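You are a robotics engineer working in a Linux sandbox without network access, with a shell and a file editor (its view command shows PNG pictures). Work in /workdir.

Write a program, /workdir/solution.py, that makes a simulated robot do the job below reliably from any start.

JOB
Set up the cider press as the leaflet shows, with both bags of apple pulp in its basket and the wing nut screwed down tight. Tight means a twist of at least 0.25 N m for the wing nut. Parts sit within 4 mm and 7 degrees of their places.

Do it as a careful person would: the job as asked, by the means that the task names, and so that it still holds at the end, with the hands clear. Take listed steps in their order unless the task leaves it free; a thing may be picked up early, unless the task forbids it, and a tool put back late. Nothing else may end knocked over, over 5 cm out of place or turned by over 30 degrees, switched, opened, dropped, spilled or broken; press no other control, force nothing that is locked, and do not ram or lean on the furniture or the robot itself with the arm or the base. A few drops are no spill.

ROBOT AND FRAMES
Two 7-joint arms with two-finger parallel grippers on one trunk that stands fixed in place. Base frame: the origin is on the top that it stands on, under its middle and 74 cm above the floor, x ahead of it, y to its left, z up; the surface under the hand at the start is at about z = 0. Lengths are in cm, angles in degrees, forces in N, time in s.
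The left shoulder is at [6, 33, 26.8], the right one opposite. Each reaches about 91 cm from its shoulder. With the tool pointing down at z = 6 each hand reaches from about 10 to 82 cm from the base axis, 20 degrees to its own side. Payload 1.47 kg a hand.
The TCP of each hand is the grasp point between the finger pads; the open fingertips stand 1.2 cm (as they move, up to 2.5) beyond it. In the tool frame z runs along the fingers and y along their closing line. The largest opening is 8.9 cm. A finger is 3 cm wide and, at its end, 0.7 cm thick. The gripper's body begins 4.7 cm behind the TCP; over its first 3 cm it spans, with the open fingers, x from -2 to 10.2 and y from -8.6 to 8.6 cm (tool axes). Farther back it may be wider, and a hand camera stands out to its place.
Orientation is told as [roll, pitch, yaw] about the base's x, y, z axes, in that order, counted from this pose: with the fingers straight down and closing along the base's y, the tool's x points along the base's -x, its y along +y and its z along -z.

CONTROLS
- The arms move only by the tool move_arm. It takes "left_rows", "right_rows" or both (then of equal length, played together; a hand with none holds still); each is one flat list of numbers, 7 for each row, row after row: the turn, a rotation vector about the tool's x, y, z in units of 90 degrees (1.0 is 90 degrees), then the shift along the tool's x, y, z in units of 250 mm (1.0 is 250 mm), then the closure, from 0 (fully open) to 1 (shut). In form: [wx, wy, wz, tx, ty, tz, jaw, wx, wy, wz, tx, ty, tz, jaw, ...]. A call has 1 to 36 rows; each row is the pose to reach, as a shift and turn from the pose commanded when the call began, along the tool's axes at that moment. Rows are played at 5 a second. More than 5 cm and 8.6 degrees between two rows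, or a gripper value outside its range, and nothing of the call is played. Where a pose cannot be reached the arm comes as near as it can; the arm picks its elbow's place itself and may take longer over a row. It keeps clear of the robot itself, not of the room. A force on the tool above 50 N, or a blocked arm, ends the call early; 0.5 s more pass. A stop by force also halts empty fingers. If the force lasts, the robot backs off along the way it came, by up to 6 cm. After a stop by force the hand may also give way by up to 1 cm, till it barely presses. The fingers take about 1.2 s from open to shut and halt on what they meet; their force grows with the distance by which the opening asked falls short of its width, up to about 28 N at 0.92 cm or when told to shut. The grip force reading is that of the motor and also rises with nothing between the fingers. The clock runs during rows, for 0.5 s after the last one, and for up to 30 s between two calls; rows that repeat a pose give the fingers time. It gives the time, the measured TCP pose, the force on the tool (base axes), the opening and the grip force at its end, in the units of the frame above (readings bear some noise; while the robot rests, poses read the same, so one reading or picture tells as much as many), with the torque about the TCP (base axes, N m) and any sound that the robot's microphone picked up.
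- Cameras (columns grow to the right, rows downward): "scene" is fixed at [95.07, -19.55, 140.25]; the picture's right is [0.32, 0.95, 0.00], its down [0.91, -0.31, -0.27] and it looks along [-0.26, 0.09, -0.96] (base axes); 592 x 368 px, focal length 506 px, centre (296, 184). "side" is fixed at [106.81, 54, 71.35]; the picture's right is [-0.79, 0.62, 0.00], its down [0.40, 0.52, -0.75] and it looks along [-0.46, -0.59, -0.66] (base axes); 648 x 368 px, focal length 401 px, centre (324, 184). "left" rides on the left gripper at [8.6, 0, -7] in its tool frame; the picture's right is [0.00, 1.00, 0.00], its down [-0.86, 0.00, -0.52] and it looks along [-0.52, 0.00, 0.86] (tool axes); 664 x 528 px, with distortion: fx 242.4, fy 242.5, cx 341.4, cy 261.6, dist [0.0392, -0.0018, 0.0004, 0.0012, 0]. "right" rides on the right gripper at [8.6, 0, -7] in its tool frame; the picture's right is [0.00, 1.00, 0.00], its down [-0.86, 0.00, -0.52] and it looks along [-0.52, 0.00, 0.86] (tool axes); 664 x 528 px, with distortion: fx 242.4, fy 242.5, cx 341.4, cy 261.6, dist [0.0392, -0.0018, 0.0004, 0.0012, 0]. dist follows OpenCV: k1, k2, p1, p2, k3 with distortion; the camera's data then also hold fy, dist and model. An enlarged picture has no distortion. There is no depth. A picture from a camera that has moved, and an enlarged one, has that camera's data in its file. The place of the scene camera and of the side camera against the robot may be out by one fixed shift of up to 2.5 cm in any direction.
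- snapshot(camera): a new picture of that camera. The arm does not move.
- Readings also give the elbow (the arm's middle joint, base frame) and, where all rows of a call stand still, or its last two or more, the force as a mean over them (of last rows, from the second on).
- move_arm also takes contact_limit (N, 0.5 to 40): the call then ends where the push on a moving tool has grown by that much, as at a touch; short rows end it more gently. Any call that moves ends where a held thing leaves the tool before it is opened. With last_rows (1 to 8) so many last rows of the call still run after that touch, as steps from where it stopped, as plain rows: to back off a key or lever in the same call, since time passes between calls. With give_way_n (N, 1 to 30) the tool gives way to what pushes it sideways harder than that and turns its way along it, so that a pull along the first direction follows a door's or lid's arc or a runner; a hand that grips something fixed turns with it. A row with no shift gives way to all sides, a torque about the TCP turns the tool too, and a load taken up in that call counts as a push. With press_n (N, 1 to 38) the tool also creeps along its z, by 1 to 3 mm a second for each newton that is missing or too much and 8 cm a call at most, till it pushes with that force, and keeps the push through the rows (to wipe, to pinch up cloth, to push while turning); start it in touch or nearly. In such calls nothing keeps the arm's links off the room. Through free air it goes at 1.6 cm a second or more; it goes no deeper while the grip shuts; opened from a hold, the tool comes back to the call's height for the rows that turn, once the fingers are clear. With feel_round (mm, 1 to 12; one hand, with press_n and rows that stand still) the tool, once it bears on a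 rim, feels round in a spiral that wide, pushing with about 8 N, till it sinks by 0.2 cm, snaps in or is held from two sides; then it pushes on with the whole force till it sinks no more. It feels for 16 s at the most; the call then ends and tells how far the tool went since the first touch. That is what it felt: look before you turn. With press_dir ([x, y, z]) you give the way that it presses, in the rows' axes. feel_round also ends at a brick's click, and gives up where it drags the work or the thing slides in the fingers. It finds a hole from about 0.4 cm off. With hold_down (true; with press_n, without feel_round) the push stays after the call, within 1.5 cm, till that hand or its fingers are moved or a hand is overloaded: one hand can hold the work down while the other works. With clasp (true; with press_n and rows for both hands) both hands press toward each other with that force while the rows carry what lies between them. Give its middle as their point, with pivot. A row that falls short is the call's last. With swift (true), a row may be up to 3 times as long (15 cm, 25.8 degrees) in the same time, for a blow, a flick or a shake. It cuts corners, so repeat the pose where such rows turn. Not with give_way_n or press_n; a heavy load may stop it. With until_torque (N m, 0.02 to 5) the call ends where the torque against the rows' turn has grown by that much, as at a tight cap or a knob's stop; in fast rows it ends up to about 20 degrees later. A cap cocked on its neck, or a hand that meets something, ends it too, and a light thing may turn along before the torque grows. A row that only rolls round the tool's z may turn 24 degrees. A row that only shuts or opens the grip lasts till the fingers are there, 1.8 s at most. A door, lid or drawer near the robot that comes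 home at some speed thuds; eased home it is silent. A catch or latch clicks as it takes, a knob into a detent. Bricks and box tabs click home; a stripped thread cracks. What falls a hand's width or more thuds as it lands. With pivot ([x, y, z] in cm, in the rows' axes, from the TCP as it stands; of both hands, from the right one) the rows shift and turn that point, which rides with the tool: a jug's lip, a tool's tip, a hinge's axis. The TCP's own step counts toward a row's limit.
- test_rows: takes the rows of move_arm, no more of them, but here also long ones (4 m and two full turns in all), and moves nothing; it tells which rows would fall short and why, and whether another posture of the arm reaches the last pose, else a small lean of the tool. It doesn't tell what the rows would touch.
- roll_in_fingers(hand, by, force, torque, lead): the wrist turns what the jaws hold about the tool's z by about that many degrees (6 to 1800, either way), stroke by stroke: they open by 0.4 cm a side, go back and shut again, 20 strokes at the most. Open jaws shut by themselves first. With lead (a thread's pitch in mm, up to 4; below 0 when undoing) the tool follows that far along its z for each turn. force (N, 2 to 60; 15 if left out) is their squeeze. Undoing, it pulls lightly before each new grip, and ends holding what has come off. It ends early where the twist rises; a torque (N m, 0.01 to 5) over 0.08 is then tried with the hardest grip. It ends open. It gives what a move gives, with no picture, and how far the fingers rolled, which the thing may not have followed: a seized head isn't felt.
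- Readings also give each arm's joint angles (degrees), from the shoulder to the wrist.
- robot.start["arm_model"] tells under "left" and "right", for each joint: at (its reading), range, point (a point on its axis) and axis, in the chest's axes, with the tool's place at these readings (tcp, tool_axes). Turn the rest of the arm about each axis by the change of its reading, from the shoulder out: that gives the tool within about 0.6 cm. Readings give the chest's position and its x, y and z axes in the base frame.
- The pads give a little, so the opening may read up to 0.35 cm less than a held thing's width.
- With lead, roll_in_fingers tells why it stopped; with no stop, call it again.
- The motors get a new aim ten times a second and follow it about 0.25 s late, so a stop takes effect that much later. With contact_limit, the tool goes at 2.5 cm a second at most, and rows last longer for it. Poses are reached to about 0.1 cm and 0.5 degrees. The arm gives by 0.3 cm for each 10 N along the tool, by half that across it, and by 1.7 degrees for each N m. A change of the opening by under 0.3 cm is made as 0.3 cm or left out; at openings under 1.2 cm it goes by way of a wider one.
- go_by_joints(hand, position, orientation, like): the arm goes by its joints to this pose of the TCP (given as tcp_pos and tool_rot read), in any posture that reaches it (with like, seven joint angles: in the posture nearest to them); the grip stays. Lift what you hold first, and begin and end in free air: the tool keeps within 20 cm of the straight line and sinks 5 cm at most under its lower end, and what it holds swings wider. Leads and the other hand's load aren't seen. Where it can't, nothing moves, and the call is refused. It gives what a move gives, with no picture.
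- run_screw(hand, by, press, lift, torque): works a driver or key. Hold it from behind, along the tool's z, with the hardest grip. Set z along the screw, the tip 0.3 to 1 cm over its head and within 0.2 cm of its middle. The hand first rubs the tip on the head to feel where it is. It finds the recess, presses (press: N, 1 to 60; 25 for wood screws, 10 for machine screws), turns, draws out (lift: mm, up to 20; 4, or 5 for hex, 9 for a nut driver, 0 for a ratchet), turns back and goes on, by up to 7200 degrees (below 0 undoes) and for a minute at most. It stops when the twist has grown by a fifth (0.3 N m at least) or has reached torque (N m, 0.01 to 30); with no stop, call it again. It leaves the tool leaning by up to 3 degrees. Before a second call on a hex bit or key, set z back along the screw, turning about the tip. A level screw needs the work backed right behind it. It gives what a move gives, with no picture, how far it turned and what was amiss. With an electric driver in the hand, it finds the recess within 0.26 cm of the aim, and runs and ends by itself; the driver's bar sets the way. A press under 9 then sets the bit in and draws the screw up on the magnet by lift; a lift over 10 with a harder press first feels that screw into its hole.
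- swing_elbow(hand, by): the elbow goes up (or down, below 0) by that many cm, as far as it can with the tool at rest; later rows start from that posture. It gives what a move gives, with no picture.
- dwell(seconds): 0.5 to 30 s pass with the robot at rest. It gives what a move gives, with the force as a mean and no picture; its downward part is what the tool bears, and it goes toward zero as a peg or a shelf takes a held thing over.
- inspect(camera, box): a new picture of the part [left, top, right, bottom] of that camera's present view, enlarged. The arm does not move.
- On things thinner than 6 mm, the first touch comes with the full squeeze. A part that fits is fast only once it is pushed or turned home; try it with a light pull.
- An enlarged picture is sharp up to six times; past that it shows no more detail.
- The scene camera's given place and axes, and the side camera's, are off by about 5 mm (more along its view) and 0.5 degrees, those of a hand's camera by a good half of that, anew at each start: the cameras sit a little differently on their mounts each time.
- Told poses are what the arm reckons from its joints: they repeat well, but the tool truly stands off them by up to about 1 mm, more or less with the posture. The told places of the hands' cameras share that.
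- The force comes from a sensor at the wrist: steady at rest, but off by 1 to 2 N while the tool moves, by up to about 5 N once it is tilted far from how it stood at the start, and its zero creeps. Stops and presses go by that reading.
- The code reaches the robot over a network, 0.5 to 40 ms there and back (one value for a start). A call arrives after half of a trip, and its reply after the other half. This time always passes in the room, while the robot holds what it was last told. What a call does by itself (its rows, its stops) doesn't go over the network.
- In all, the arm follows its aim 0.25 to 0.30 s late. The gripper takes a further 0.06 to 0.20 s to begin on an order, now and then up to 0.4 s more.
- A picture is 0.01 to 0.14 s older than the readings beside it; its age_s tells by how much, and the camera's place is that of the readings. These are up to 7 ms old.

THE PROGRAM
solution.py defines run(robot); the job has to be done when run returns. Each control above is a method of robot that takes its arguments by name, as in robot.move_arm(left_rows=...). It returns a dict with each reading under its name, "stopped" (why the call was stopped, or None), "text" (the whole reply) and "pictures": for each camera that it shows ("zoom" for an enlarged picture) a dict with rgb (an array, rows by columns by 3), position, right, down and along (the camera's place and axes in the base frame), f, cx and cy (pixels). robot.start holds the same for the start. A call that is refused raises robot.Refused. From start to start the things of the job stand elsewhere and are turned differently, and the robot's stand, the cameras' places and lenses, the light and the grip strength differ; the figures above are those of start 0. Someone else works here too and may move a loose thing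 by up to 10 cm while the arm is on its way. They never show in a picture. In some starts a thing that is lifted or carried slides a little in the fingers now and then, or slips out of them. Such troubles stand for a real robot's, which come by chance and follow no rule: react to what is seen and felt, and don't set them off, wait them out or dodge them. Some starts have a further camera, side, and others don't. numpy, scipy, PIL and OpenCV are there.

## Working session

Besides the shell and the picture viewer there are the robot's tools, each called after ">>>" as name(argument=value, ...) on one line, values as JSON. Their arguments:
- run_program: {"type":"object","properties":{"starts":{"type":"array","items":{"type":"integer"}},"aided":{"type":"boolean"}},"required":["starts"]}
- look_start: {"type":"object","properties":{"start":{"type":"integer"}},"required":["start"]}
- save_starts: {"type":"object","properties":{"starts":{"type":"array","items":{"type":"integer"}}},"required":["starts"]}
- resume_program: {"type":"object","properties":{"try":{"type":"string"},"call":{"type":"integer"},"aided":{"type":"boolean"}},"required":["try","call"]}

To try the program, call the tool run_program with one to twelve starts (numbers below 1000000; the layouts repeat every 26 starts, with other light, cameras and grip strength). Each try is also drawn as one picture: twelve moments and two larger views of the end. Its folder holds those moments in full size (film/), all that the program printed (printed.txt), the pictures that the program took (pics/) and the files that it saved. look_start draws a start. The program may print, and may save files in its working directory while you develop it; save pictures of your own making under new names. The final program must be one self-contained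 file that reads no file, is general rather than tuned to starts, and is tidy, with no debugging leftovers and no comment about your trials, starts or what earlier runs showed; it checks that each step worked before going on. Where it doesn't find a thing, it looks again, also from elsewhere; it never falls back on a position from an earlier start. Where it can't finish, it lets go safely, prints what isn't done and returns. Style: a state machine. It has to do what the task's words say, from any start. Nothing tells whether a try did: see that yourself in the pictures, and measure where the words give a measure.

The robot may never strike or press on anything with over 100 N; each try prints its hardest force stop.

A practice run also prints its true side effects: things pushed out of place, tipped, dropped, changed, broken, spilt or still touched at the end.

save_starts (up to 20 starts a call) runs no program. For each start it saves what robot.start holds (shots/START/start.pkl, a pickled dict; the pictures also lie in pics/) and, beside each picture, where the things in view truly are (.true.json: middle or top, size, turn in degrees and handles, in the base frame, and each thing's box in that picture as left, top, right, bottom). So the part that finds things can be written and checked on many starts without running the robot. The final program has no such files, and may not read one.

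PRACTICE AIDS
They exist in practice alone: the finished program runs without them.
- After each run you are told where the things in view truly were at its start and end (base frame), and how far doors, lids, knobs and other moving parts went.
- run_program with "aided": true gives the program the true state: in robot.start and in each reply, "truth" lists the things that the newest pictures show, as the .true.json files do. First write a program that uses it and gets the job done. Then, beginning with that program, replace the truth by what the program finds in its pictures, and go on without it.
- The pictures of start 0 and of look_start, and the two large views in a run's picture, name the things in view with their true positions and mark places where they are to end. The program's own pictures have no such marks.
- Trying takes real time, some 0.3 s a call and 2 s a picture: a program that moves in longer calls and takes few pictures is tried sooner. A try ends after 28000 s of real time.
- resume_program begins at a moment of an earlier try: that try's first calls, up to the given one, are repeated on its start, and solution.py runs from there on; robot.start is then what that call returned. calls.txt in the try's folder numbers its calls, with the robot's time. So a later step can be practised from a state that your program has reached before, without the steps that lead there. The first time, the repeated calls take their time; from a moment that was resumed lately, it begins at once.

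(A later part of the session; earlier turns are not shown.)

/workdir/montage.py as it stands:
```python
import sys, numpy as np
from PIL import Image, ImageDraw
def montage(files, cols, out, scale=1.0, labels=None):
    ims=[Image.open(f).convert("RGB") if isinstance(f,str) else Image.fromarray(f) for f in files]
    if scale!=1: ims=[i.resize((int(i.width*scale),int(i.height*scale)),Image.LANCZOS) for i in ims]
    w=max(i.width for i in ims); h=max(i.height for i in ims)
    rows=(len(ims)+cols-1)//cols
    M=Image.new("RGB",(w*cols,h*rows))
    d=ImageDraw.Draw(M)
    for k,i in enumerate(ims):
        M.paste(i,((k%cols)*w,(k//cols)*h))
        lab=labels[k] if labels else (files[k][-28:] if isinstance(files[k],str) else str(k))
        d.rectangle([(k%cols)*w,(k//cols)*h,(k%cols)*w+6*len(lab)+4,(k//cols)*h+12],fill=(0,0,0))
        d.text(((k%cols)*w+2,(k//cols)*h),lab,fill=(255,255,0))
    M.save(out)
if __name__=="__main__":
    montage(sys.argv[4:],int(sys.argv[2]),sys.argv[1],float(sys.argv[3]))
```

```bash
cd /workdir; cat dev/p3.py dev/p5.py
```

```text
# ---------------------------------------------------------------- the gripper and the room around it

def finger_reach(opening):
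    """How far the fingertips stand beyond the TCP."""
    return math.sqrt(5.5 ** 2 - (opening / 2 - 0.89) ** 2) - 3.0


def gripper_bodies(opening):
    tip, half = finger_reach(opening), opening / 2
    knuckle = 5.3 + 0.39 * opening
    finger = [slab((-1.5, 1.5, half, half + 0.7, tip), (-1.5, 1.5, half, half + 0.7, tip - 4)),
              slab((-0.8, 0.8, half, half + 1.45, tip - 1), (-0.8, 0.8, half, half + 1.45, tip - 4)),
              slab((-1.45, 1.45, half + 0.2, half + 1.6, tip - 4), (-1.45, 1.45, half, half + 3.2, tip - 6.2)),
              slab((-0.7, 0.7, half + 1, half + 3, tip - 5.7), (-0.7, 0.7, half + 1, knuckle, tip - 6.8)),
              slab((-0.7, 0.7, 4, knuckle, tip - 6.8), (-0.7, 0.7, 4, knuckle, tip - 9))]
    return finger + [body * [1, -1, 1] for body in finger] + [
        slab((-2, 2.8, -5.2, 5.2, -4.7), (-3.7, 3.8, -5.2, 5.2, -15)),
        slab((-3.8, 3.8, -5.5, 5.5, -15), (-4.5, 4.5, -5.5, 5.5, -24)),
        slab((-5.6, -3.2, -1.5, 1.5, -8.3), (-5.6, -3.2, -1.5, 1.5, -12)),
        slab((9.2, 9.9, -1.5, 1.5, -6.6), (7.4, 11.2, -1.5, 1.5, -8.2)),
        slab((7.5, 11.1, -1.5, 1.5, -8.2), (3.5, 5.5, -0.6, 0.6, -12.5))]


@lru_cache(maxsize=None)
def gripper_skin(opening):
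    """Points all over the outside of the gripper, in the tool frame."""
    skin = []
    for corners in gripper_bodies(opening):
        shares = [np.linspace(0, 1, 2 + int(np.linalg.norm(np.diff(corners, axis=k), axis=3).max() / 1.1)) for k in range(3)]
        grid = np.stack(np.meshgrid(*shares), -1).reshape(-1, 3)
        grid = grid[((grid == 0) | (grid == 1)).any(1)]
        weights = np.stack([1 - grid, grid], 2)
        skin.append(np.einsum("na,nb,nc,abcd->nd", weights[:, 0], weights[:, 1], weights[:, 2], corners))
    return np.concatenate(skin)


class Relief:
    """Height map of what stands on the table. The hand comes and goes vertically, so this tells what it meets."""
    CELL = 0.2
    CORNER = np.array([-25.0, -100.0])

    def __init__(self, bodies):
        self.heights = np.zeros((700, 1000), np.float32)
        self.grown = {}
        for body in sorted(bodies, key=lambda body: body[:, 2].max()):
            cells = np.round((body[:, :2] - self.CORNER) / self.CELL * 16).astype(np.int32)[:, ::-1]
            cv2.fillConvexPoly(self.heights, cv2.convexHull(cells.copy()), float(body[:, 2].max()), shift=4)

    def headroom(self, points, margin):
        """Least height of each set of points over anything within `margin` of them."""
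        if margin not in self.grown:
            size = 2 * round(margin / self.CELL) + 1
            self.grown[margin] = cv2.dilate(self.heights, cv2.getStructuringElement(cv2.MORPH_ELLIPSE, (size, size)))
        cells = np.round((points[..., :2] - self.CORNER) / self.CELL).astype(int)
        cells = np.clip(cells, 0, np.array(self.heights.shape) - 1)
        return (points[..., 2] - self.grown[margin][cells[..., 0], cells[..., 1]]).min(-1)

    def crowding(self, poses, opening):
        """A cost for each tool pose that grows as things come near the gripper; infinite where they touch."""
        skin = gripper_skin(round(opening, 1))
        fingers, rest = moved(poses, skin[skin[:, 2] > -1.6]), moved(poses, skin[skin[:, 2] <= -1.6])
        cost = np.zeros(len(poses))
        for margin, price in ((0.0, np.inf), (0.2, 6), (0.4, 3), (0.8, 1.5), (1.4, 0.7), (2.2, 0.3)):
            tight = (self.headroom(fingers, margin) < 0.05) | (self.headroom(rest, margin) < 0.2 + 0.6 * margin)
            cost[tight] += price
        return cost


# ---------------------------------------------------------------- the arms

def spin(axis, angle):
    """Rotation matrices about one unit axis, for an array of angles in radians."""
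    k = np.array([[0, -axis[2], axis[1]], [axis[2], 0, -axis[0]], [-axis[1], axis[0], 0]])
    return np.eye(3) + np.sin(angle)[:, None, None] * k + (1 - np.cos(angle))[:, None, None] * (k @ k)


class Chain:
    """Kinematics of one arm, for many postures at once."""

    def __init__(self, start, side):
        model, chest = start["arm_model"][side], np.array(start["chest axes"], float)
        self.at = np.array(model["at"], float)
        self.range = np.array(model["range"], float)
        self.points = np.array(model["point"]) @ chest + start["chest position"]
        self.axes = np.array(model["axis"]) @ chest
        self.axes /= np.linalg.norm(self.axes, axis=1, keepdims=True)
        self.tcp = np.array(model["tcp"]) @ chest + start["chest position"]
        self.tool = (np.array(model["tool_axes"]) @ chest).T
        self.shoulder = self.points[0]
        self.sense = np.sign(self.axes[0, 2])

    def forward(self, q):
        turn, shift = np.tile(np.eye(3), (len(q), 1, 1)), np.zeros((len(q), 3))
        points, axes = [], []
        for j in range(7):
            points.append(turn @ self.points[j] + shift)
            axes.append(turn @ self.axes[j])
            turn = turn @ spin(self.axes[j], np.radians(q[:, j] - self.at[j]))
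            shift = points[-1] - turn @ self.points[j]
        return turn @ self.tcp + shift, turn @ self.tool, np.stack(points, 1), np.stack(axes, 1)

    def solve(self, poses):
        """Elbow-up joint angles for tool poses, with each one's remaining error in cm."""
        pos, rot = poses[:, :3, 3], poses[:, :3, :3]
        out = pos - 24 * rot[:, :, 2] - self.shoulder
        bearing = np.degrees(np.arctan2(out[:, 1], out[:, 0]))
        facing = np.degrees(np.arctan2(rot[:, 1, 1], rot[:, 0, 1])) + 90
        q = np.tile([0.0, 10, 0, 110, 0, 70, 0], (len(pos), 1))
        q[:, 0], q[:, 6] = self.sense * bearing, -self.sense * wrap(facing - bearing)
        free = [0, 1, 3, 4, 5, 6]
        for _ in range(18):
            p, r, points, axes = self.forward(q)
            error = np.c_[pos - p, 10 * np.cross(r, rot, axis=1).sum(2)]
            jac = np.concatenate([np.cross(axes, p[:, None] - points), 20 * axes], 2)[:, free]
            step = np.linalg.solve(jac @ jac.transpose(0, 2, 1) + 2 * np.eye(6), jac @ error[..., None])[..., 0]
            q[:, free] += np.degrees(step * np.minimum(1, 0.5 / (np.abs(step).max(1, keepdims=True) + 1e-9)))
            q[:, 3] = np.maximum(q[:, 3], 22)
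        q[:, 6] = wrap(q[:, 6])
        return q, np.linalg.norm(error, axis=1)


class Hand:
    """One arm: its latest readings, and its moves."""

    def __init__(self, robot, side):
        self.robot, self.side = robot, side
        self.chain = Chain(robot.start, side)
        self.read(robot.start)
        self.closure = 1 - min(1.0, self.opening / FULL_OPENING)

    def read(self, reply):
        self.pose = frame(*reply[self.side + "_tcp_pos"])
        self.pose[:3, :3] = Rotation.from_euler("xyz", reply[self.side + "_tool_rot"], degrees=True).as_matrix() @ TOOL_AT_REST
        self.force = np.array(reply[self.side + "_wrist_force"], float)
        self.opening = reply[self.side + "_gripper_width"]
        self.joints = np.array(reply[self.side + "_joint angles"], float)
        return reply

    def play(self, poses, **guards):
        """Go through the poses in one call; tells why it was stopped, or None."""
        rows = []
        for step in inverse(self.pose) @ np.array(poses):
            rows += [*Rotation.from_matrix(step[:3, :3]).as_rotvec() / (math.pi / 2), *step[:3, 3] / 25, self.closure]
        return self.read(self.robot.move_arm(**{self.side + "_rows": [float(v) for v in rows]}, **guards))["stopped"]

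    def set_opening(self, opening, rows=2):
        self.closure = 1 - opening / FULL_OPENING
        self.play([self.pose] * rows)

    def follow(self, waypoints, pace=4.0):
        """Travel along the waypoints, gathering speed and losing it gently; `pace` is in cm a row."""
        for _ in range(6):
            route = [self.pose] + list(waypoints)
            marks = np.cumsum([0] + [max(gap / pace, turn / 7.5, 1e-6) for gap, turn in map(apart, route, route[1:])])
            count = math.ceil(marks[-1]) + (2 if marks[-1] > 0.5 else 0)
            speeds = np.minimum(1, np.minimum(np.arange(1, count + 1), np.arange(count, 0, -1)) / 3)
            shares = np.interp(np.cumsum(speeds)[:36] / speeds.sum() * marks[-1], marks, np.arange(len(route)))
            legs = np.minimum(shares.astype(int), len(route) - 2)
            poses = [between(route[k], route[k + 1], share - k) for k, share in zip(legs, shares)]
            stopped = self.play(poses)
            if stopped:
                raise Trouble(f"the {self.side} arm was stopped: {stopped}")
            gap, turn = apart(self.pose, poses[-1])
            if gap > 1.0 or turn > 4:
                raise Trouble(f"the {self.side} arm fell short by {gap:.1f} cm and {turn:.0f} degrees")
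            if count <= 36:
                return
            waypoints = route[legs[-1] + 1:]

    def settle(self, goal, pace=3.0):
        """Go straight to a pose, and trim what is left of the way."""
        for _ in range(3):
            gap, turn = apart(self.pose, goal)
            if gap < 0.07 and turn < 0.5:
                break
            self.follow([goal], pace)

    def feel(self, goal, limit=5.0, pace=0.5):
        """Go straight to a pose slowly; True if something was touched on the way."""
        start = self.pose
        legs = math.ceil(apart(start, goal)[0] / 7 + 1e-6)
        for leg in range(1, legs + 1):
            end = between(start, goal, leg / legs)
            gap, turn = apart(self.pose, end)
            count = min(36, math.ceil(max(gap / pace, turn / 3) + 1e-6))
            if self.play([between(self.pose, end, k / count) for k in range(1, count + 1)], contact_limit=limit):
                return True
        if apart(self.pose, goal)[0] > 0.6:
            raise Trouble(f"the {self.side} arm fell short")
        return False

    def unfold(self, goal):
        """Go to a pose by the joints, into the posture with the elbow straight above the arm."""
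        like, _ = self.chain.solve(goal[None])
        orientation = Rotation.from_matrix(goal[:3, :3] @ TOOL_AT_REST).as_euler("xyz", degrees=True)
        self.read(self.robot.go_by_joints(hand=self.side, position=goal[:3, 3].tolist(), orientation=orientation.tolist(),
                                          like=like[0].tolist()))

    def strain(self, poses, relief):
        """A cost for each tool pose that grows toward the arm's limits; infinite beyond them or where a link meets something."""
        joints, error = self.chain.solve(poses)
        room = np.minimum(joints - self.chain.range[:, 0], self.chain.range[:, 1] - joints).min(1)
        points = self.chain.forward(joints)[2]
        links = np.concatenate([points[:, [a]] + np.linspace(0, 1, 7)[:, None] * (points[:, [b]] - points[:, [a]])
                                for a, b in ((3, 4), (4, 6))], 1)
        cost = np.clip(22 - room, 0, None) / 8 + np.clip(60 - joints[:, 3], 0, None) / 12
        return np.where((error > 0.1) | (room < 4) | (relief.headroom(links, 6.0) < 6), np.inf, cost)

    def flight(self, start, goal, relief, outline):
        """Poses that rise from `start`, swing about the shoulder over everything, and end above `goal`.

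        `outline` holds the points of the gripper and its load. Gives None where the arm cannot follow.
        """
        shoulder = self.chain.shoulder
        ends = []
        for pose in (start, goal):
            out = pose[:3, 3] - shoulder
            bearing = math.degrees(math.atan2(out[1], out[0]))
            roll = -self.chain.sense * self.chain.solve(pose[None])[0][0, 6]
            ends.append([math.hypot(*out[:2]), bearing, roll + wrap(heading_of(pose) - bearing - roll), tilt_of(pose), pose[2, 3]])
        a, b = np.array(ends)
        count = 2 + int(max(np.linalg.norm(goal[:2, 3] - start[:2, 3]) / 1.5, np.abs(b - a)[2:4].max() / 7))
        poses = np.array([tool_frame([*shoulder[:2] + arc(radius, bearing, bearing, 1)[0], z], bearing + roll, tilt)
                          for radius, bearing, roll, tilt, z in np.linspace(a, b, count)])
        least = poses[:, 2, 3] + np.maximum(0, 2.0 - relief.headroom(moved(poses, outline), 3.0))
        poses[:, 2, 3] = np.minimum(np.maximum.accumulate(least), np.maximum.accumulate(least[::-1])[::-1])
        poses[:, 2, 3] = [max(z - 1.2 * abs(k - n) for n, z in enumerate(poses[:, 2, 3])) for k in range(count)]
        return list(poses) if np.isfinite(self.strain(poses, relief)).all() else None


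# ---------------------------------------------------------------- how each part is held and where it goes

@dataclass
class Kind:
    seats: list          # x, y, z and yaw of its places in the press frame
    symmetry: int        # how many turns about the upright leave it the same
    grips: list          # (cost, tool pose in the part's frame)
    width: float         # between the pads
    spread: float        # opening to go down over it
    release: float       # opening to let go of it
    aside: float = 0.0   # how far from the spindle it is kept on the way down
    drop: float = 0.0    # height over its place from which it has to be let go


def grips(x, y, low, heading, tilts, width, depth):
    """Tool poses that put a point `depth` behind the fingertips over x, y, with the pads' lowest corner at `low`."""
    found, tip = [], finger_reach(width)
    for tilt in tilts:
        pose = tool_frame([x, y, low], heading, tilt)
        pose[:2, 3] -= (tip - depth) * pose[:2, 2]
        pose[2, 3] += tip * abs(pose[2, 2]) + 1.5 * abs(pose[2, 0])
        found.append((abs(tilt - tilts[0]) / 8, pose))
    return found


UPRIGHT = (0, -10, 10, -20, 20, -30, 30)
KINDS = {
    "drain plate": Kind([(0, 0, 4.5, 0)], ANY_TURN, grips(0.24, 0, 0.7, 0, (37, 42), 2.6, 1.2), 2.6, 4.6, 3.6),
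    "basket half": Kind([(0, 0, 4.5, 0), (0, 0, 4.5, 180)], 1,
                        [g for s in (1, -1) for g in grips(6.3, 0, 6.1, 90 * s, (-22, 22), 1.2, 2.0)], 1.2, 3.2, 2.3, aside=1.0),
    "staple": Kind([(0, 8, 11.3, 0), (0, -8, 11.3, 0)], 2, grips(0, 0, 2.8, 0, UPRIGHT, 0.8, 0.7), 0.8, 2.4, 1.8, drop=0.6),
    "bag": Kind([(0, 0, 5.1, 0), (0, 0, 5.1, 180)], 1,
                [g for s in (1, -1) for g in grips(2.8, 3.3 * s, 5.6, 90 * s, (0, 10, 20), 4.8, 0.7)], 4.8, 7.0, 6.0, drop=4.1),
    "half-moon plate": Kind([(0, 0, 12.1, 0), (0, 0, 12.1, 180)], 1,
                            [g for s in (1, -1) for g in grips(3, 2.1 * s, 1.4, 90 * s, (15, 25), 1.5, 0.8)
                             + grips(3, -2.1 * s, 1.4, 90 * s, (-22, -32), 1.5, 0.8)], 1.5, 3.2, 2.2, drop=1.2),
    "block": Kind([(0, 2.4, 14.9, 0), (0, -2.4, 14.9, 0)], 2,
                  grips(2.8, 0, 1.0, 0, (0, 10, 20), 2.6, 0.8) + grips(-2.8, 0, 1.0, 0, (-12, -20, -30), 2.6, 0.8), 2.6, 4.2, 3.2, aside=0.6),
    "thrust plate": Kind([(0, 0, 17.5, 0)], ANY_TURN, grips(0, 0, 0.75, 0, UPRIGHT, 2.9, 0.7), 2.9, 4.8, 3.9),
    "washer": Kind([(0, 0, 19.5, 0)], ANY_TURN, grips(0, 0, -0.35, 0, UPRIGHT[:5], 3.4, 0.55), 3.4, 5.2, 4.4),
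    "wing nut": Kind([(0, 0, 19.9, 0)], 2, grips(0, 0, 1.9, 0, UPRIGHT, 3.2, 0.7), 3.2, 5.0, 4.2),
}


@dataclass
class Plan:
    hand: Hand
    grip: np.ndarray     # the tool in the part's frame
    seat: tuple
    place: np.ndarray    # the part in the press frame


def load_outline(name, held, opening):
    """Points of the gripper and of the part that it holds, in the tool frame."""
    return np.concatenate([gripper_skin(opening)] + [moved(held, body) for body in SHAPES[name].bodies])


def make_plan(part, seats, pan, hands, relief):
    """The easiest way to take a part and bring it to one of the seats, with either hand."""
    kind = KINDS[part.name]
    turns = np.array([frame(yaw=360 * k / kind.symmetry) for k in range(kind.symmetry)])
    ends = [(seat, frame(*seat) @ frame(yaw=yaw)) for seat in seats
            for yaw in np.arange(0, 360, 360 / (ANY_TURN if part.name == "wing nut" else kind.symmetry))]
    options = []
    for cost, grip in kind.grips:
        takes = part.pose @ turns @ grip
        puts = pan.pose @ np.array([raised(place, kind.drop) for _, place in ends]) @ grip
        above = raised(puts, SPINDLE_TOP + 2 - seats[0][2] - kind.drop)
        take_room, put_room = relief.crowding(takes, kind.spread), relief.crowding(puts, kind.release)
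        for hand in hands:
            take = take_room + np.maximum(hand.strain(takes, relief), hand.strain(raised(takes, 7), relief))
            put = put_room + np.maximum(hand.strain(puts, relief), hand.strain(above, relief))
            way = np.linalg.norm(takes[0, :2, 3] - hand.chain.shoulder[:2]) / 25
            for i in np.argsort(take)[:3]:
                for j in np.argsort(put)[:3]:
                    swing = abs(wrap(heading_of(takes[i]) - heading_of(puts[j]))) / 180
                    options.append((cost + take[i] + put[j] + way + swing, Plan(hand, turns[i] @ grip, *ends[j]), takes[i], above[j]))
    for cost, plan, take, over in sorted(options, key=lambda option: option[0])[:40]:
        if np.isfinite(cost) and plan.hand.flight(take, over, relief, load_outline(part.name, inverse(plan.grip), kind.width)):
            print("   plan", part.name, plan.hand.side, "cost %.1f" % cost, "take h %.0f t %.0f" % (heading_of(take), tilt_of(take)), "put h %.0f" % heading_of(over), plan.seat)
            return plan
    raise Trouble(f"neither hand can take the {part.name} to its place")
```

```bash
cd /workdir; cat dev/p4.py; cat dev/lib.py
```

```text
# ---------------------------------------------------------------- seeing

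TONE_AXES = np.array([[0.33, 1.0, -0.4], [0.34, -1.0, -0.4], [0.33, 0.0, 0.8]], np.float32)
TONE_SPREAD = np.array([0.42, 0.11, 0.13])
COLOURS = {"black": (4.05, 0.0, 0.0), "grey": (5.15, 0.02, -0.02), "paper": (5.3, 0.03, -0.08), "brass": (4.8, 0.23, -0.63),
           "burlap": (4.84, 0.16, -0.29), "beech": (4.85, 0.18, -0.31), "oak": (4.86, 0.27, -0.33), "walnut": (4.66, 0.26, -0.23),
           "crimson": (4.52, 0.5, -0.23), "red": (4.74, 0.65, -0.29)}
EDGE_CONTRAST = 0.07


def camera_pose(picture):
    pose = np.eye(4)
    pose[:3] = np.c_[picture["right"], picture["down"], picture["along"], picture["position"]]
    return pose


def sample(image, pixels):
    """The image's values at pixel places, in an array of any shape."""
    places = pixels.astype(np.float32).reshape(len(pixels), -1, 2)
    return cv2.remap(image, places, None, cv2.INTER_LINEAR, borderMode=cv2.BORDER_REPLICATE).reshape(*pixels.shape[:-1], -1)


def blocked(planes, points, eye, shrink):
    """Which of the lines from the points to the eye pass through one of the convex bodies."""
    normals, offsets = planes[..., :3].reshape(-1, 3), planes[..., 3].ravel() + shrink
    here = (points.astype(np.float32) @ normals.T + offsets).reshape(len(points), *planes.shape[:2])
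    there = (eye.astype(np.float32) @ normals.T + offsets).reshape(planes.shape[:2])
    crossing = here / (here - there + 1e-9)
    enter, leave = np.where(here > 0, crossing, 0).max(2), np.where(there > 0, crossing, 1).min(2)
    return ((enter < leave) & ~((here > 0) & (there > 0)).any(2)).any(1)


class View:
    """An undistorted picture and the place of its camera; `screens` are the poses and planes of things in the way."""

    def __init__(self, picture, mount_error=np.eye(4), screens=()):
        self.told = camera_pose(picture)
        self.pose = self.told @ mount_error
        self.f, self.centre = picture["f"], np.array([picture["cx"], picture["cy"]]) - 0.5
        self.rgb = cv2.GaussianBlur(picture["rgb"].astype(np.float32), (0, 0), 0.8)
        self.tones = np.log(self.rgb + 25) @ TONE_AXES
        self.size = np.array(self.rgb.shape[1::-1])
        self.screens = list(screens)
        self.maps = {}

    def pixels(self, local):
        """Where points that are given in the camera's frame lie in the picture."""
        return self.f * local[..., :2] / np.maximum(local[..., 2:], 0.5) + self.centre

    def project(self, points):
        return self.pixels(moved(inverse(self.pose), points))

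    def scale(self, point):
        """Pixels to the cm at a point."""
        return self.f / max(3.0, (point - self.pose[:3, 3]) @ self.pose[:3, 2])

    def holds(self, pixels, border=4):
        return ((pixels > border) & (pixels < self.size - 1 - border)).all(-1)

    def shows(self, points, things):
        """Which points lie in the picture with none of the things in front of them."""
        shown = self.holds(self.project(points))
        screens = [(thing.pose, thing.shape.planes, 0.07) for thing in things] + [(*screen, -0.15) for screen in self.screens]
        for pose, planes, shrink in screens:
            if shown.any():
                back = inverse(pose)
                shown[shown] = ~blocked(planes, moved(back, points[shown]), moved(back, self.pose[None, :3, 3])[0], shrink)
        return shown

    def edges(self, thing, others=()):
        """The edges of a thing that show: points and directions in its own frame, and weights."""
        point, direction, one, other, size = thing.shape.edges.transpose(1, 0, 2)
        sight = unit(moved(inverse(thing.pose), self.pose[None, :3, 3]) - point)
        a, b = (one * sight).sum(1), (other * sight).sum(1)
        outline = (a > 0) != (b > 0)
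        crease = (np.minimum(a, b) > 0.05) & ((one * other).sum(1) < 0.7)
        weight = np.where(outline, 1.0, 0.5 * crease) * size[:, 0] * np.linalg.norm(np.cross(direction, sight), axis=1)
        keep = np.flatnonzero(weight > 0.01)
        keep = keep[self.shows(moved(thing.pose, point[keep]), [thing, *others])]
        return point[keep], direction[keep], weight[keep]

    def across(self, pose, points, directions):
        """Pixels of edge points, and the unit vectors along and across the edge there."""
        pixels = self.project(moved(pose, points))
        along = unit(self.project(moved(pose, points + 0.05 * directions)) - pixels)
        return pixels, along, along[..., ::-1] * [1, -1]

    def nearest_edges(self, pixels, along, across, blur):
        """How far across the picture's own edge lies from each of the pixels, and how sure that is, from 0 to 1."""
        step = max(1.0, blur / 3)
        offsets = np.arange(-math.ceil(2.5 * blur / step) - 2, math.ceil(2.5 * blur / step) + 3) * step
        places = pixels[:, None, None] + offsets[:, None, None] * across[:, None, None] + np.arange(-1, 2)[:, None] * 1.5 * step * along[:, None, None]
        tones = sample(self.tones, places)
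        rise = np.linalg.norm((tones[:, 2:] - tones[:, :-2]).mean(2), axis=2)
        drift = np.linalg.norm((tones[:, 2:-2, 2] - tones[:, 2:-2, 0]), axis=2) / 1.5
        before, here, after = rise[:, :-2], rise[:, 1:-1], rise[:, 2:]
        peak = (here >= before) & (here > after) & (drift < 0.6 * here)
        where = offsets[2:-2] + step * 0.5 * (before - after) / np.minimum(before - 2 * here + after, -1e-6)
        where = np.where(peak, where, 0)
        pull = peak * here ** 2 / (here ** 2 + EDGE_CONTRAST ** 2) * np.exp(-0.5 * (where / blur) ** 2)
        best = np.argmax(pull * np.sqrt(here), axis=1)[:, None]
        return np.take_along_axis(where, best, 1)[:, 0], np.take_along_axis(pull, best, 1)[:, 0]

    def edge_maps(self, shrink):
        """For each of eight directions, how clearly an edge runs that way near each pixel of the shrunk picture."""
        if shrink not in self.maps:
            tones = cv2.resize(self.tones, None, fx=1 / shrink, fy=1 / shrink, interpolation=cv2.INTER_AREA)
            slope = (cv2.Sobel(tones, -1, 1, 0) + 1j * cv2.Sobel(tones, -1, 0, 1)) / 4
            doubled = (slope ** 2).sum(2)
            strength, angle = np.abs(doubled) / (np.abs(doubled) + 2 * EDGE_CONTRAST ** 2), np.angle(doubled)
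            maps = [(strength * np.maximum(0, np.cos(angle - k * math.pi / 4)) ** 2).astype(np.float32) for k in range(8)]
            maps = np.array([cv2.GaussianBlur(0.5 * (each + cv2.dilate(each, np.ones((3, 3)))), (0, 0), 0.8) for each in maps])
            self.maps[shrink] = maps - 0.5 * np.roll(maps, 4, axis=0)
        return self.maps[shrink]

    def colour_match(self, thing, shifts=np.zeros((1, 3)), others=()):
        """How well the picture has the thing's colours when the thing is moved by each of the shifts, from 0 to 1."""
        points = moved(thing.pose, np.array([point for _, point in thing.shape.patches]))
        colours = np.array([COLOURS[colour] for colour, _ in thing.shape.patches])
        shown = self.shows(points + [0, 0, 0.1], others) if len(shifts) == 1 else np.ones(len(points), bool)
        if not shown.any():
            return np.full(len(shifts), 0.5)
        pixels = self.project(points[shown] + shifts[:, None])
        match = np.exp(-0.5 * (((sample(self.tones, pixels) - colours[shown]) / TONE_SPREAD) ** 2).sum(2))
        return (match * self.holds(pixels)).mean(1)

    def edge_match(self, thing, shifts, step, others=()):
        """How well the picture has the thing's edges when the thing is moved by each of the shifts, which lie `step` apart."""
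        points, directions, weights = self.edges(thing, others)
        if len(points) < 5:
            return np.zeros(len(shifts))
        picks = np.searchsorted(np.cumsum(weights), (np.arange(90) + 0.5) / 90 * weights.sum())
        across = self.across(thing.pose, points[picks], directions[picks])[2]
        bins = np.round(np.arctan2(across[:, 1], across[:, 0]) / (math.pi / 8)).astype(int) % 8
        shrink = 1.5 ** max(0, round(math.log(step * self.scale(thing.pose[:3, 3]) / 3, 1.5)))
        maps = self.edge_maps(shrink)
        local = moved(inverse(self.pose) @ thing.pose, points[picks]) + (shifts @ self.pose[:3, :3])[:, None]
        cells = np.clip((self.pixels(local) + 0.5) / shrink, 0, np.array(maps.shape[:0:-1]) - 1).astype(int)
        return maps[bins, cells[..., 1], cells[..., 0]].mean(1)


def nudge(values):
    """The pose of a shift in cm and a turn in degrees, given as six numbers."""
    pose = frame(*values[:3])
    pose[:3, :3] = Rotation.from_rotvec(values[3:6], degrees=True).as_matrix()
    return pose


def fit(arrange, leeway, blurs, others=()):
    """Least squares fit of model edges to picture edges.

    `arrange(values)` sets the poses of things and views from the values and gives the (view, thing) pairs to compare.
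    `leeway` is how far each value is expected to stray from zero, `blurs` how far in cm an edge is sought, step by step.
    Gives the values and the share of the edges that was found.
    """
    leeway = np.array(leeway, float)
    values, free = np.zeros(len(leeway)), np.flatnonzero(leeway)
    for count, blur in enumerate(blurs):
        pairs = arrange(values)
        if count % 3 == 0:
            edges = [view.edges(thing, [t for t in {*others, *(t for v, t in pairs if v is view)} if t is not thing]) for view, thing in pairs]
        rows = []
        for (view, thing), (points, directions, weights) in zip(pairs, edges):
            if len(points):
                scale = view.scale(moved(thing.pose, points).mean(0))
                pixels, along, across = view.across(thing.pose, points, directions)
                offset, sure = view.nearest_edges(pixels, along, across, max(1.0, blur * scale))
                rows.append((view, thing, points, pixels, across / scale, offset / scale, weights * sure, weights))
        if not rows:
            return values, 0.0
        slopes = []
        for k in free:
            arrange(values + 0.01 * np.eye(len(values))[k])
            slopes.append(np.concatenate([((view.project(moved(thing.pose, points)) - pixels) * across).sum(1) / 0.01
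                                          for view, thing, points, pixels, across, *_ in rows]))
        offset, trust, weights = (np.concatenate([row[k] for row in rows]) for k in (5, 6, 7))
        slopes, prior = np.array(slopes), max(blur, 0.12) ** 2 / leeway[free] ** 2
        values[free] += np.linalg.solve((slopes * trust) @ slopes.T + np.diag(prior), (slopes * trust) @ offset - prior * values[free])
    arrange(values)
    return values, trust.sum() / weights.sum()


BLURS = (0.5, 0.4, 0.3, 0.2, 0.15, 0.1, 0.08, 0.08, 0.08)


def fit_thing(views, thing, leeway, others=(), blurs=BLURS):
    """Moves a thing to where the views show it; tells how well it matches."""
    start = thing.pose

    def arrange(values):
        thing.pose = start @ nudge(values)
        return [(view, thing) for view in views]

    return fit(arrange, leeway, blurs, others)[1]


def stitch(pictures, whole, zoom):
    """One picture, `zoom` times the size of `whole`, from enlarged pictures of its parts."""
    joined = {**whole, **{key: whole[key] * zoom for key in ("f", "cx", "cy")}}
    joined["rgb"] = cv2.resize(whole["rgb"], None, fx=zoom, fy=zoom, interpolation=cv2.INTER_CUBIC)
    for picture in pictures:
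        k = joined["f"] / picture["f"]
        warp = np.array([[k, 0, joined["cx"] - 0.5 - k * (picture["cx"] - 0.5)], [0, k, joined["cy"] - 0.5 - k * (picture["cy"] - 0.5)]])
        cv2.warpAffine(picture["rgb"], warp, joined["rgb"].shape[1::-1], joined["rgb"], cv2.INTER_LINEAR, cv2.BORDER_TRANSPARENT)
    return joined


def grid(reach, step, axes=((1, 0, 0), (0, 1, 0))):
    """Shifts up to `reach` either way along two axes."""
    steps = np.arange(-round(reach / step), round(reach / step) + 1) * step
    return np.stack(np.meshgrid(steps, steps), -1).reshape(-1, 2) @ np.array(axes, float)


def likely_poses(view, name, poses, shifts, step, others=(), count=1):
    """The best of all the poses, each tried at every shift; no two of them are nearly the same."""
    rated = []
    for pose in poses:
        trial = Thing(name, pose)
        colour = view.colour_match(trial, shifts)
        worth = np.flatnonzero(colour > (0.25 if len(shifts) > 1000 else -1))
        if len(worth):
            scores = view.edge_match(trial, shifts[worth], step, others) * (0.5 + colour[worth])
            rated += [(scores[k], frame(*shifts[worth[k]]) @ pose) for k in np.argsort(-scores)[:6 * count - 5]]
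    best = []
    for _, pose in sorted(rated, key=lambda entry: -entry[0]):
        if all(np.linalg.norm((pose - other)[:3, 3]) > 3 * step or pose[:3, 0] @ other[:3, 0] < 0.9 for other in best):
            best.append(pose)
            if len(best) == count:
                break
    return best


def close_in(view, thing, step, others=()):
    """Moves a standing thing to where the view shows it, from within about `step`; tells how well it matches."""
    yaws = np.array([0, -1, 1, -2, 2]) * 5 * step if thing.shape.symmetry < ANY_TURN else [0]
    for pose in likely_poses(view, thing.name, [thing.pose @ frame(yaw=yaw) for yaw in yaws], grid(step, step / 3), step / 3, others):
        thing.pose = pose
    edges = fit_thing([view], thing, (1, 1, 0, 0, 0, 5 * (len(yaws) > 1)), others, step * np.array([0.5, 0.4, 0.3, 0.25, 0.2, 0.2]))
    return edges * (0.6 + 0.4 * min(1.0, view.colour_match(thing, others=others)[0] / 0.6))


def search(view, name, centres, reach, z, others=(), count=8):
    """Every place within `reach` of the centres where a standing thing may be, as (match, thing), the best first."""
    symmetry, step = SHAPES[name].symmetry, SHAPES[name].search_step
    yaws = np.arange(0, 360 / symmetry, 10) if symmetry < ANY_TURN else [0]
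    poses = [frame(x, y, z, yaw) for x, y in centres for yaw in yaws]
    things = [Thing(name, pose) for pose in likely_poses(view, name, poses, grid(reach, step), step, others, count)]
    return sorted(((close_in(view, thing, step, others), thing) for thing in things), key=lambda entry: -entry[0])
import sys,pickle,time,glob,os
sys.path.insert(0,'/workdir')
for _f in ("p1","p2","p3","p4","p5","truth"): exec(compile(open(f'/workdir/dev/{_f}.py').read(),_f,'exec'))
from montage import montage
np.set_printoptions(suppress=True,precision=2,linewidth=200)
DATA={int(p.split("start")[1].split("/")[0]):p for p in glob.glob('/workdir/runs/02[67]_*/views.pkl')}
def load(k):
    d=pickle.load(open(DATA.get(k,k),'rb'))
    for v in d["views"]: v["cam"]["rgb"]=cv2.imdecode(v["cam"]["rgb"],1)
    seen={(t["name"],tuple(t["centre"])):t for v in d["views"] for t in v["truth"]}
    seen.update({(t["name"],tuple(t["centre"])):t for t in d["start"]["truth"] if t["name"]=="press leaflet" and not any(k[0]==t["name"] for k in seen)})
    d["things"]=with_holders(true_things(seen.values())); return d
def hand_view(v,err=np.eye(4)):
    return View(v["cam"],err,[(v["tool"],planes_of(gripper_bodies(v["opening"])[:-2]))])
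def draw(view,things,others=(),up=1,im=None,col=None):
    if im is None: im=cv2.resize(view.rgb.astype(np.uint8),None,fx=up,fy=up,interpolation=cv2.INTER_CUBIC)
    for t in things:
        p,d,w=view.edges(t,[o for o in [*things,*others] if o is not t])
        if len(p):
            for u in (view.project(moved(t.pose,p))+0.5)*up-0.5: cv2.circle(im,(int(u[0]*16),int(u[1]*16)),14,col or (0,255,0),-1,cv2.LINE_AA,4)
    return im
def crop(im,view,thing,up=1,pad=0.8,size=590):
    uv=(view.project(moved(thing.pose,thing.shape.corners))+.5)*up; lo,hi=uv.min(0),uv.max(0); c=(lo+hi)/2; r=(hi-lo).max()/2+pad*view.scale(thing.pose[:3,3])*up
    s=size/(2*r); return cv2.warpAffine(im,np.array([[s,0,size/2-s*c[0]],[0,s,size/2-s*c[1]]]),(size,size),flags=cv2.INTER_LINEAR)
def section(views,poses,rs,zs,angles=np.arange(0,360,6)):
    acc=np.zeros((len(zs),len(rs)))
    for V,P in zip(views,poses):
        g=np.sqrt(cv2.Sobel(V.tones,-1,1,0)**2+cv2.Sobel(V.tones,-1,0,1)**2).sum(2)[...,None]/8; g=g/(g+.05)
        R,Z,A=np.meshgrid(rs,zs,np.radians(angles)); pts=np.stack([R*np.cos(A),R*np.sin(A),Z],-1)
        acc+=sample(g,V.project(moved(P,pts.reshape(-1,3)).reshape(len(zs),-1,3))).reshape(len(zs),len(rs),-1).mean(2)
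    return acc/len(views)
def show(acc,rs,zs,s):
    a=(acc-acc.min())/(acc.max()-acc.min()); im=cv2.applyColorMap((a*255).astype(np.uint8),cv2.COLORMAP_TURBO)[::-1,:,::-1]; im=cv2.resize(im,None,fx=s,fy=s,interpolation=cv2.INTER_CUBIC)
    for r in np.arange(math.ceil(rs[0]*2)/2,rs[-1],.5): x=int(((r-rs[0])/(rs[1]-rs[0])+.5)*s); cv2.line(im,(x,0),(x,9999),(255,255,255),1); cv2.putText(im,"%.1f"%r,(x+2,im.shape[0]-4),0,.5,(255,255,255))
    for z in np.arange(math.ceil(zs[0]*2)/2,zs[-1],.5): y=im.shape[0]-int(((z-zs[0])/(zs[1]-zs[0])+.5)*s); cv2.line(im,(0,y),(9999,y),(255,255,255),1); cv2.putText(im,"%.1f"%z,(2,y-2),0,.5,(255,255,255))
    return im
RES=pickle.load(open('dev/cal.pkl','rb'))
def plane(views,poses,o,ex,ey,us,vs,edge=True):
    acc=0;n=0
    U,W=np.meshgrid(us,vs); pts=np.array(o)+U[...,None]*np.array(ex)+W[...,None]*np.array(ey)
    for V,P in zip(views,poses):
        if not hasattr(V,'g'): g=np.sqrt(cv2.Sobel(V.tones,-1,1,0)**2+cv2.Sobel(V.tones,-1,0,1)**2).sum(2)[...,None]/8; V.g=g/(g+.05)
        acc=acc+sample(V.g if edge else V.rgb,V.project(moved(P,pts.reshape(-1,3))).reshape(len(vs),-1,2))
    return acc/len(views)
def pre_views(keys=None):
  for k in keys or sorted(DATA):
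    d=load(k); x,p=RES[k]
    for v in d["views"]:
        if not v["tag"].endswith("pre"): continue
        n=v["tag"][:-4]; V=hand_view(v,nudge(x[:6] if v["side"]=="left" else x[6:12]))
        t=min([t for t in d["things"] if t.name==n],key=lambda t:np.linalg.norm(V.project(moved(t.pose,t.shape.corners)).mean(0)-V.size/2))
        yield k,n,V,Thing(n,t.pose.copy()),[o for o in d["things"] if o is not t and np.linalg.norm(o.pose[:2,3]-t.pose[:2,3])<15],v
def scene_of(d):
    return View(stitch([v["cam"] for v in d["views"] if v["tag"]=="mosaic"],d["start"]["pictures"]["scene"],3))
```

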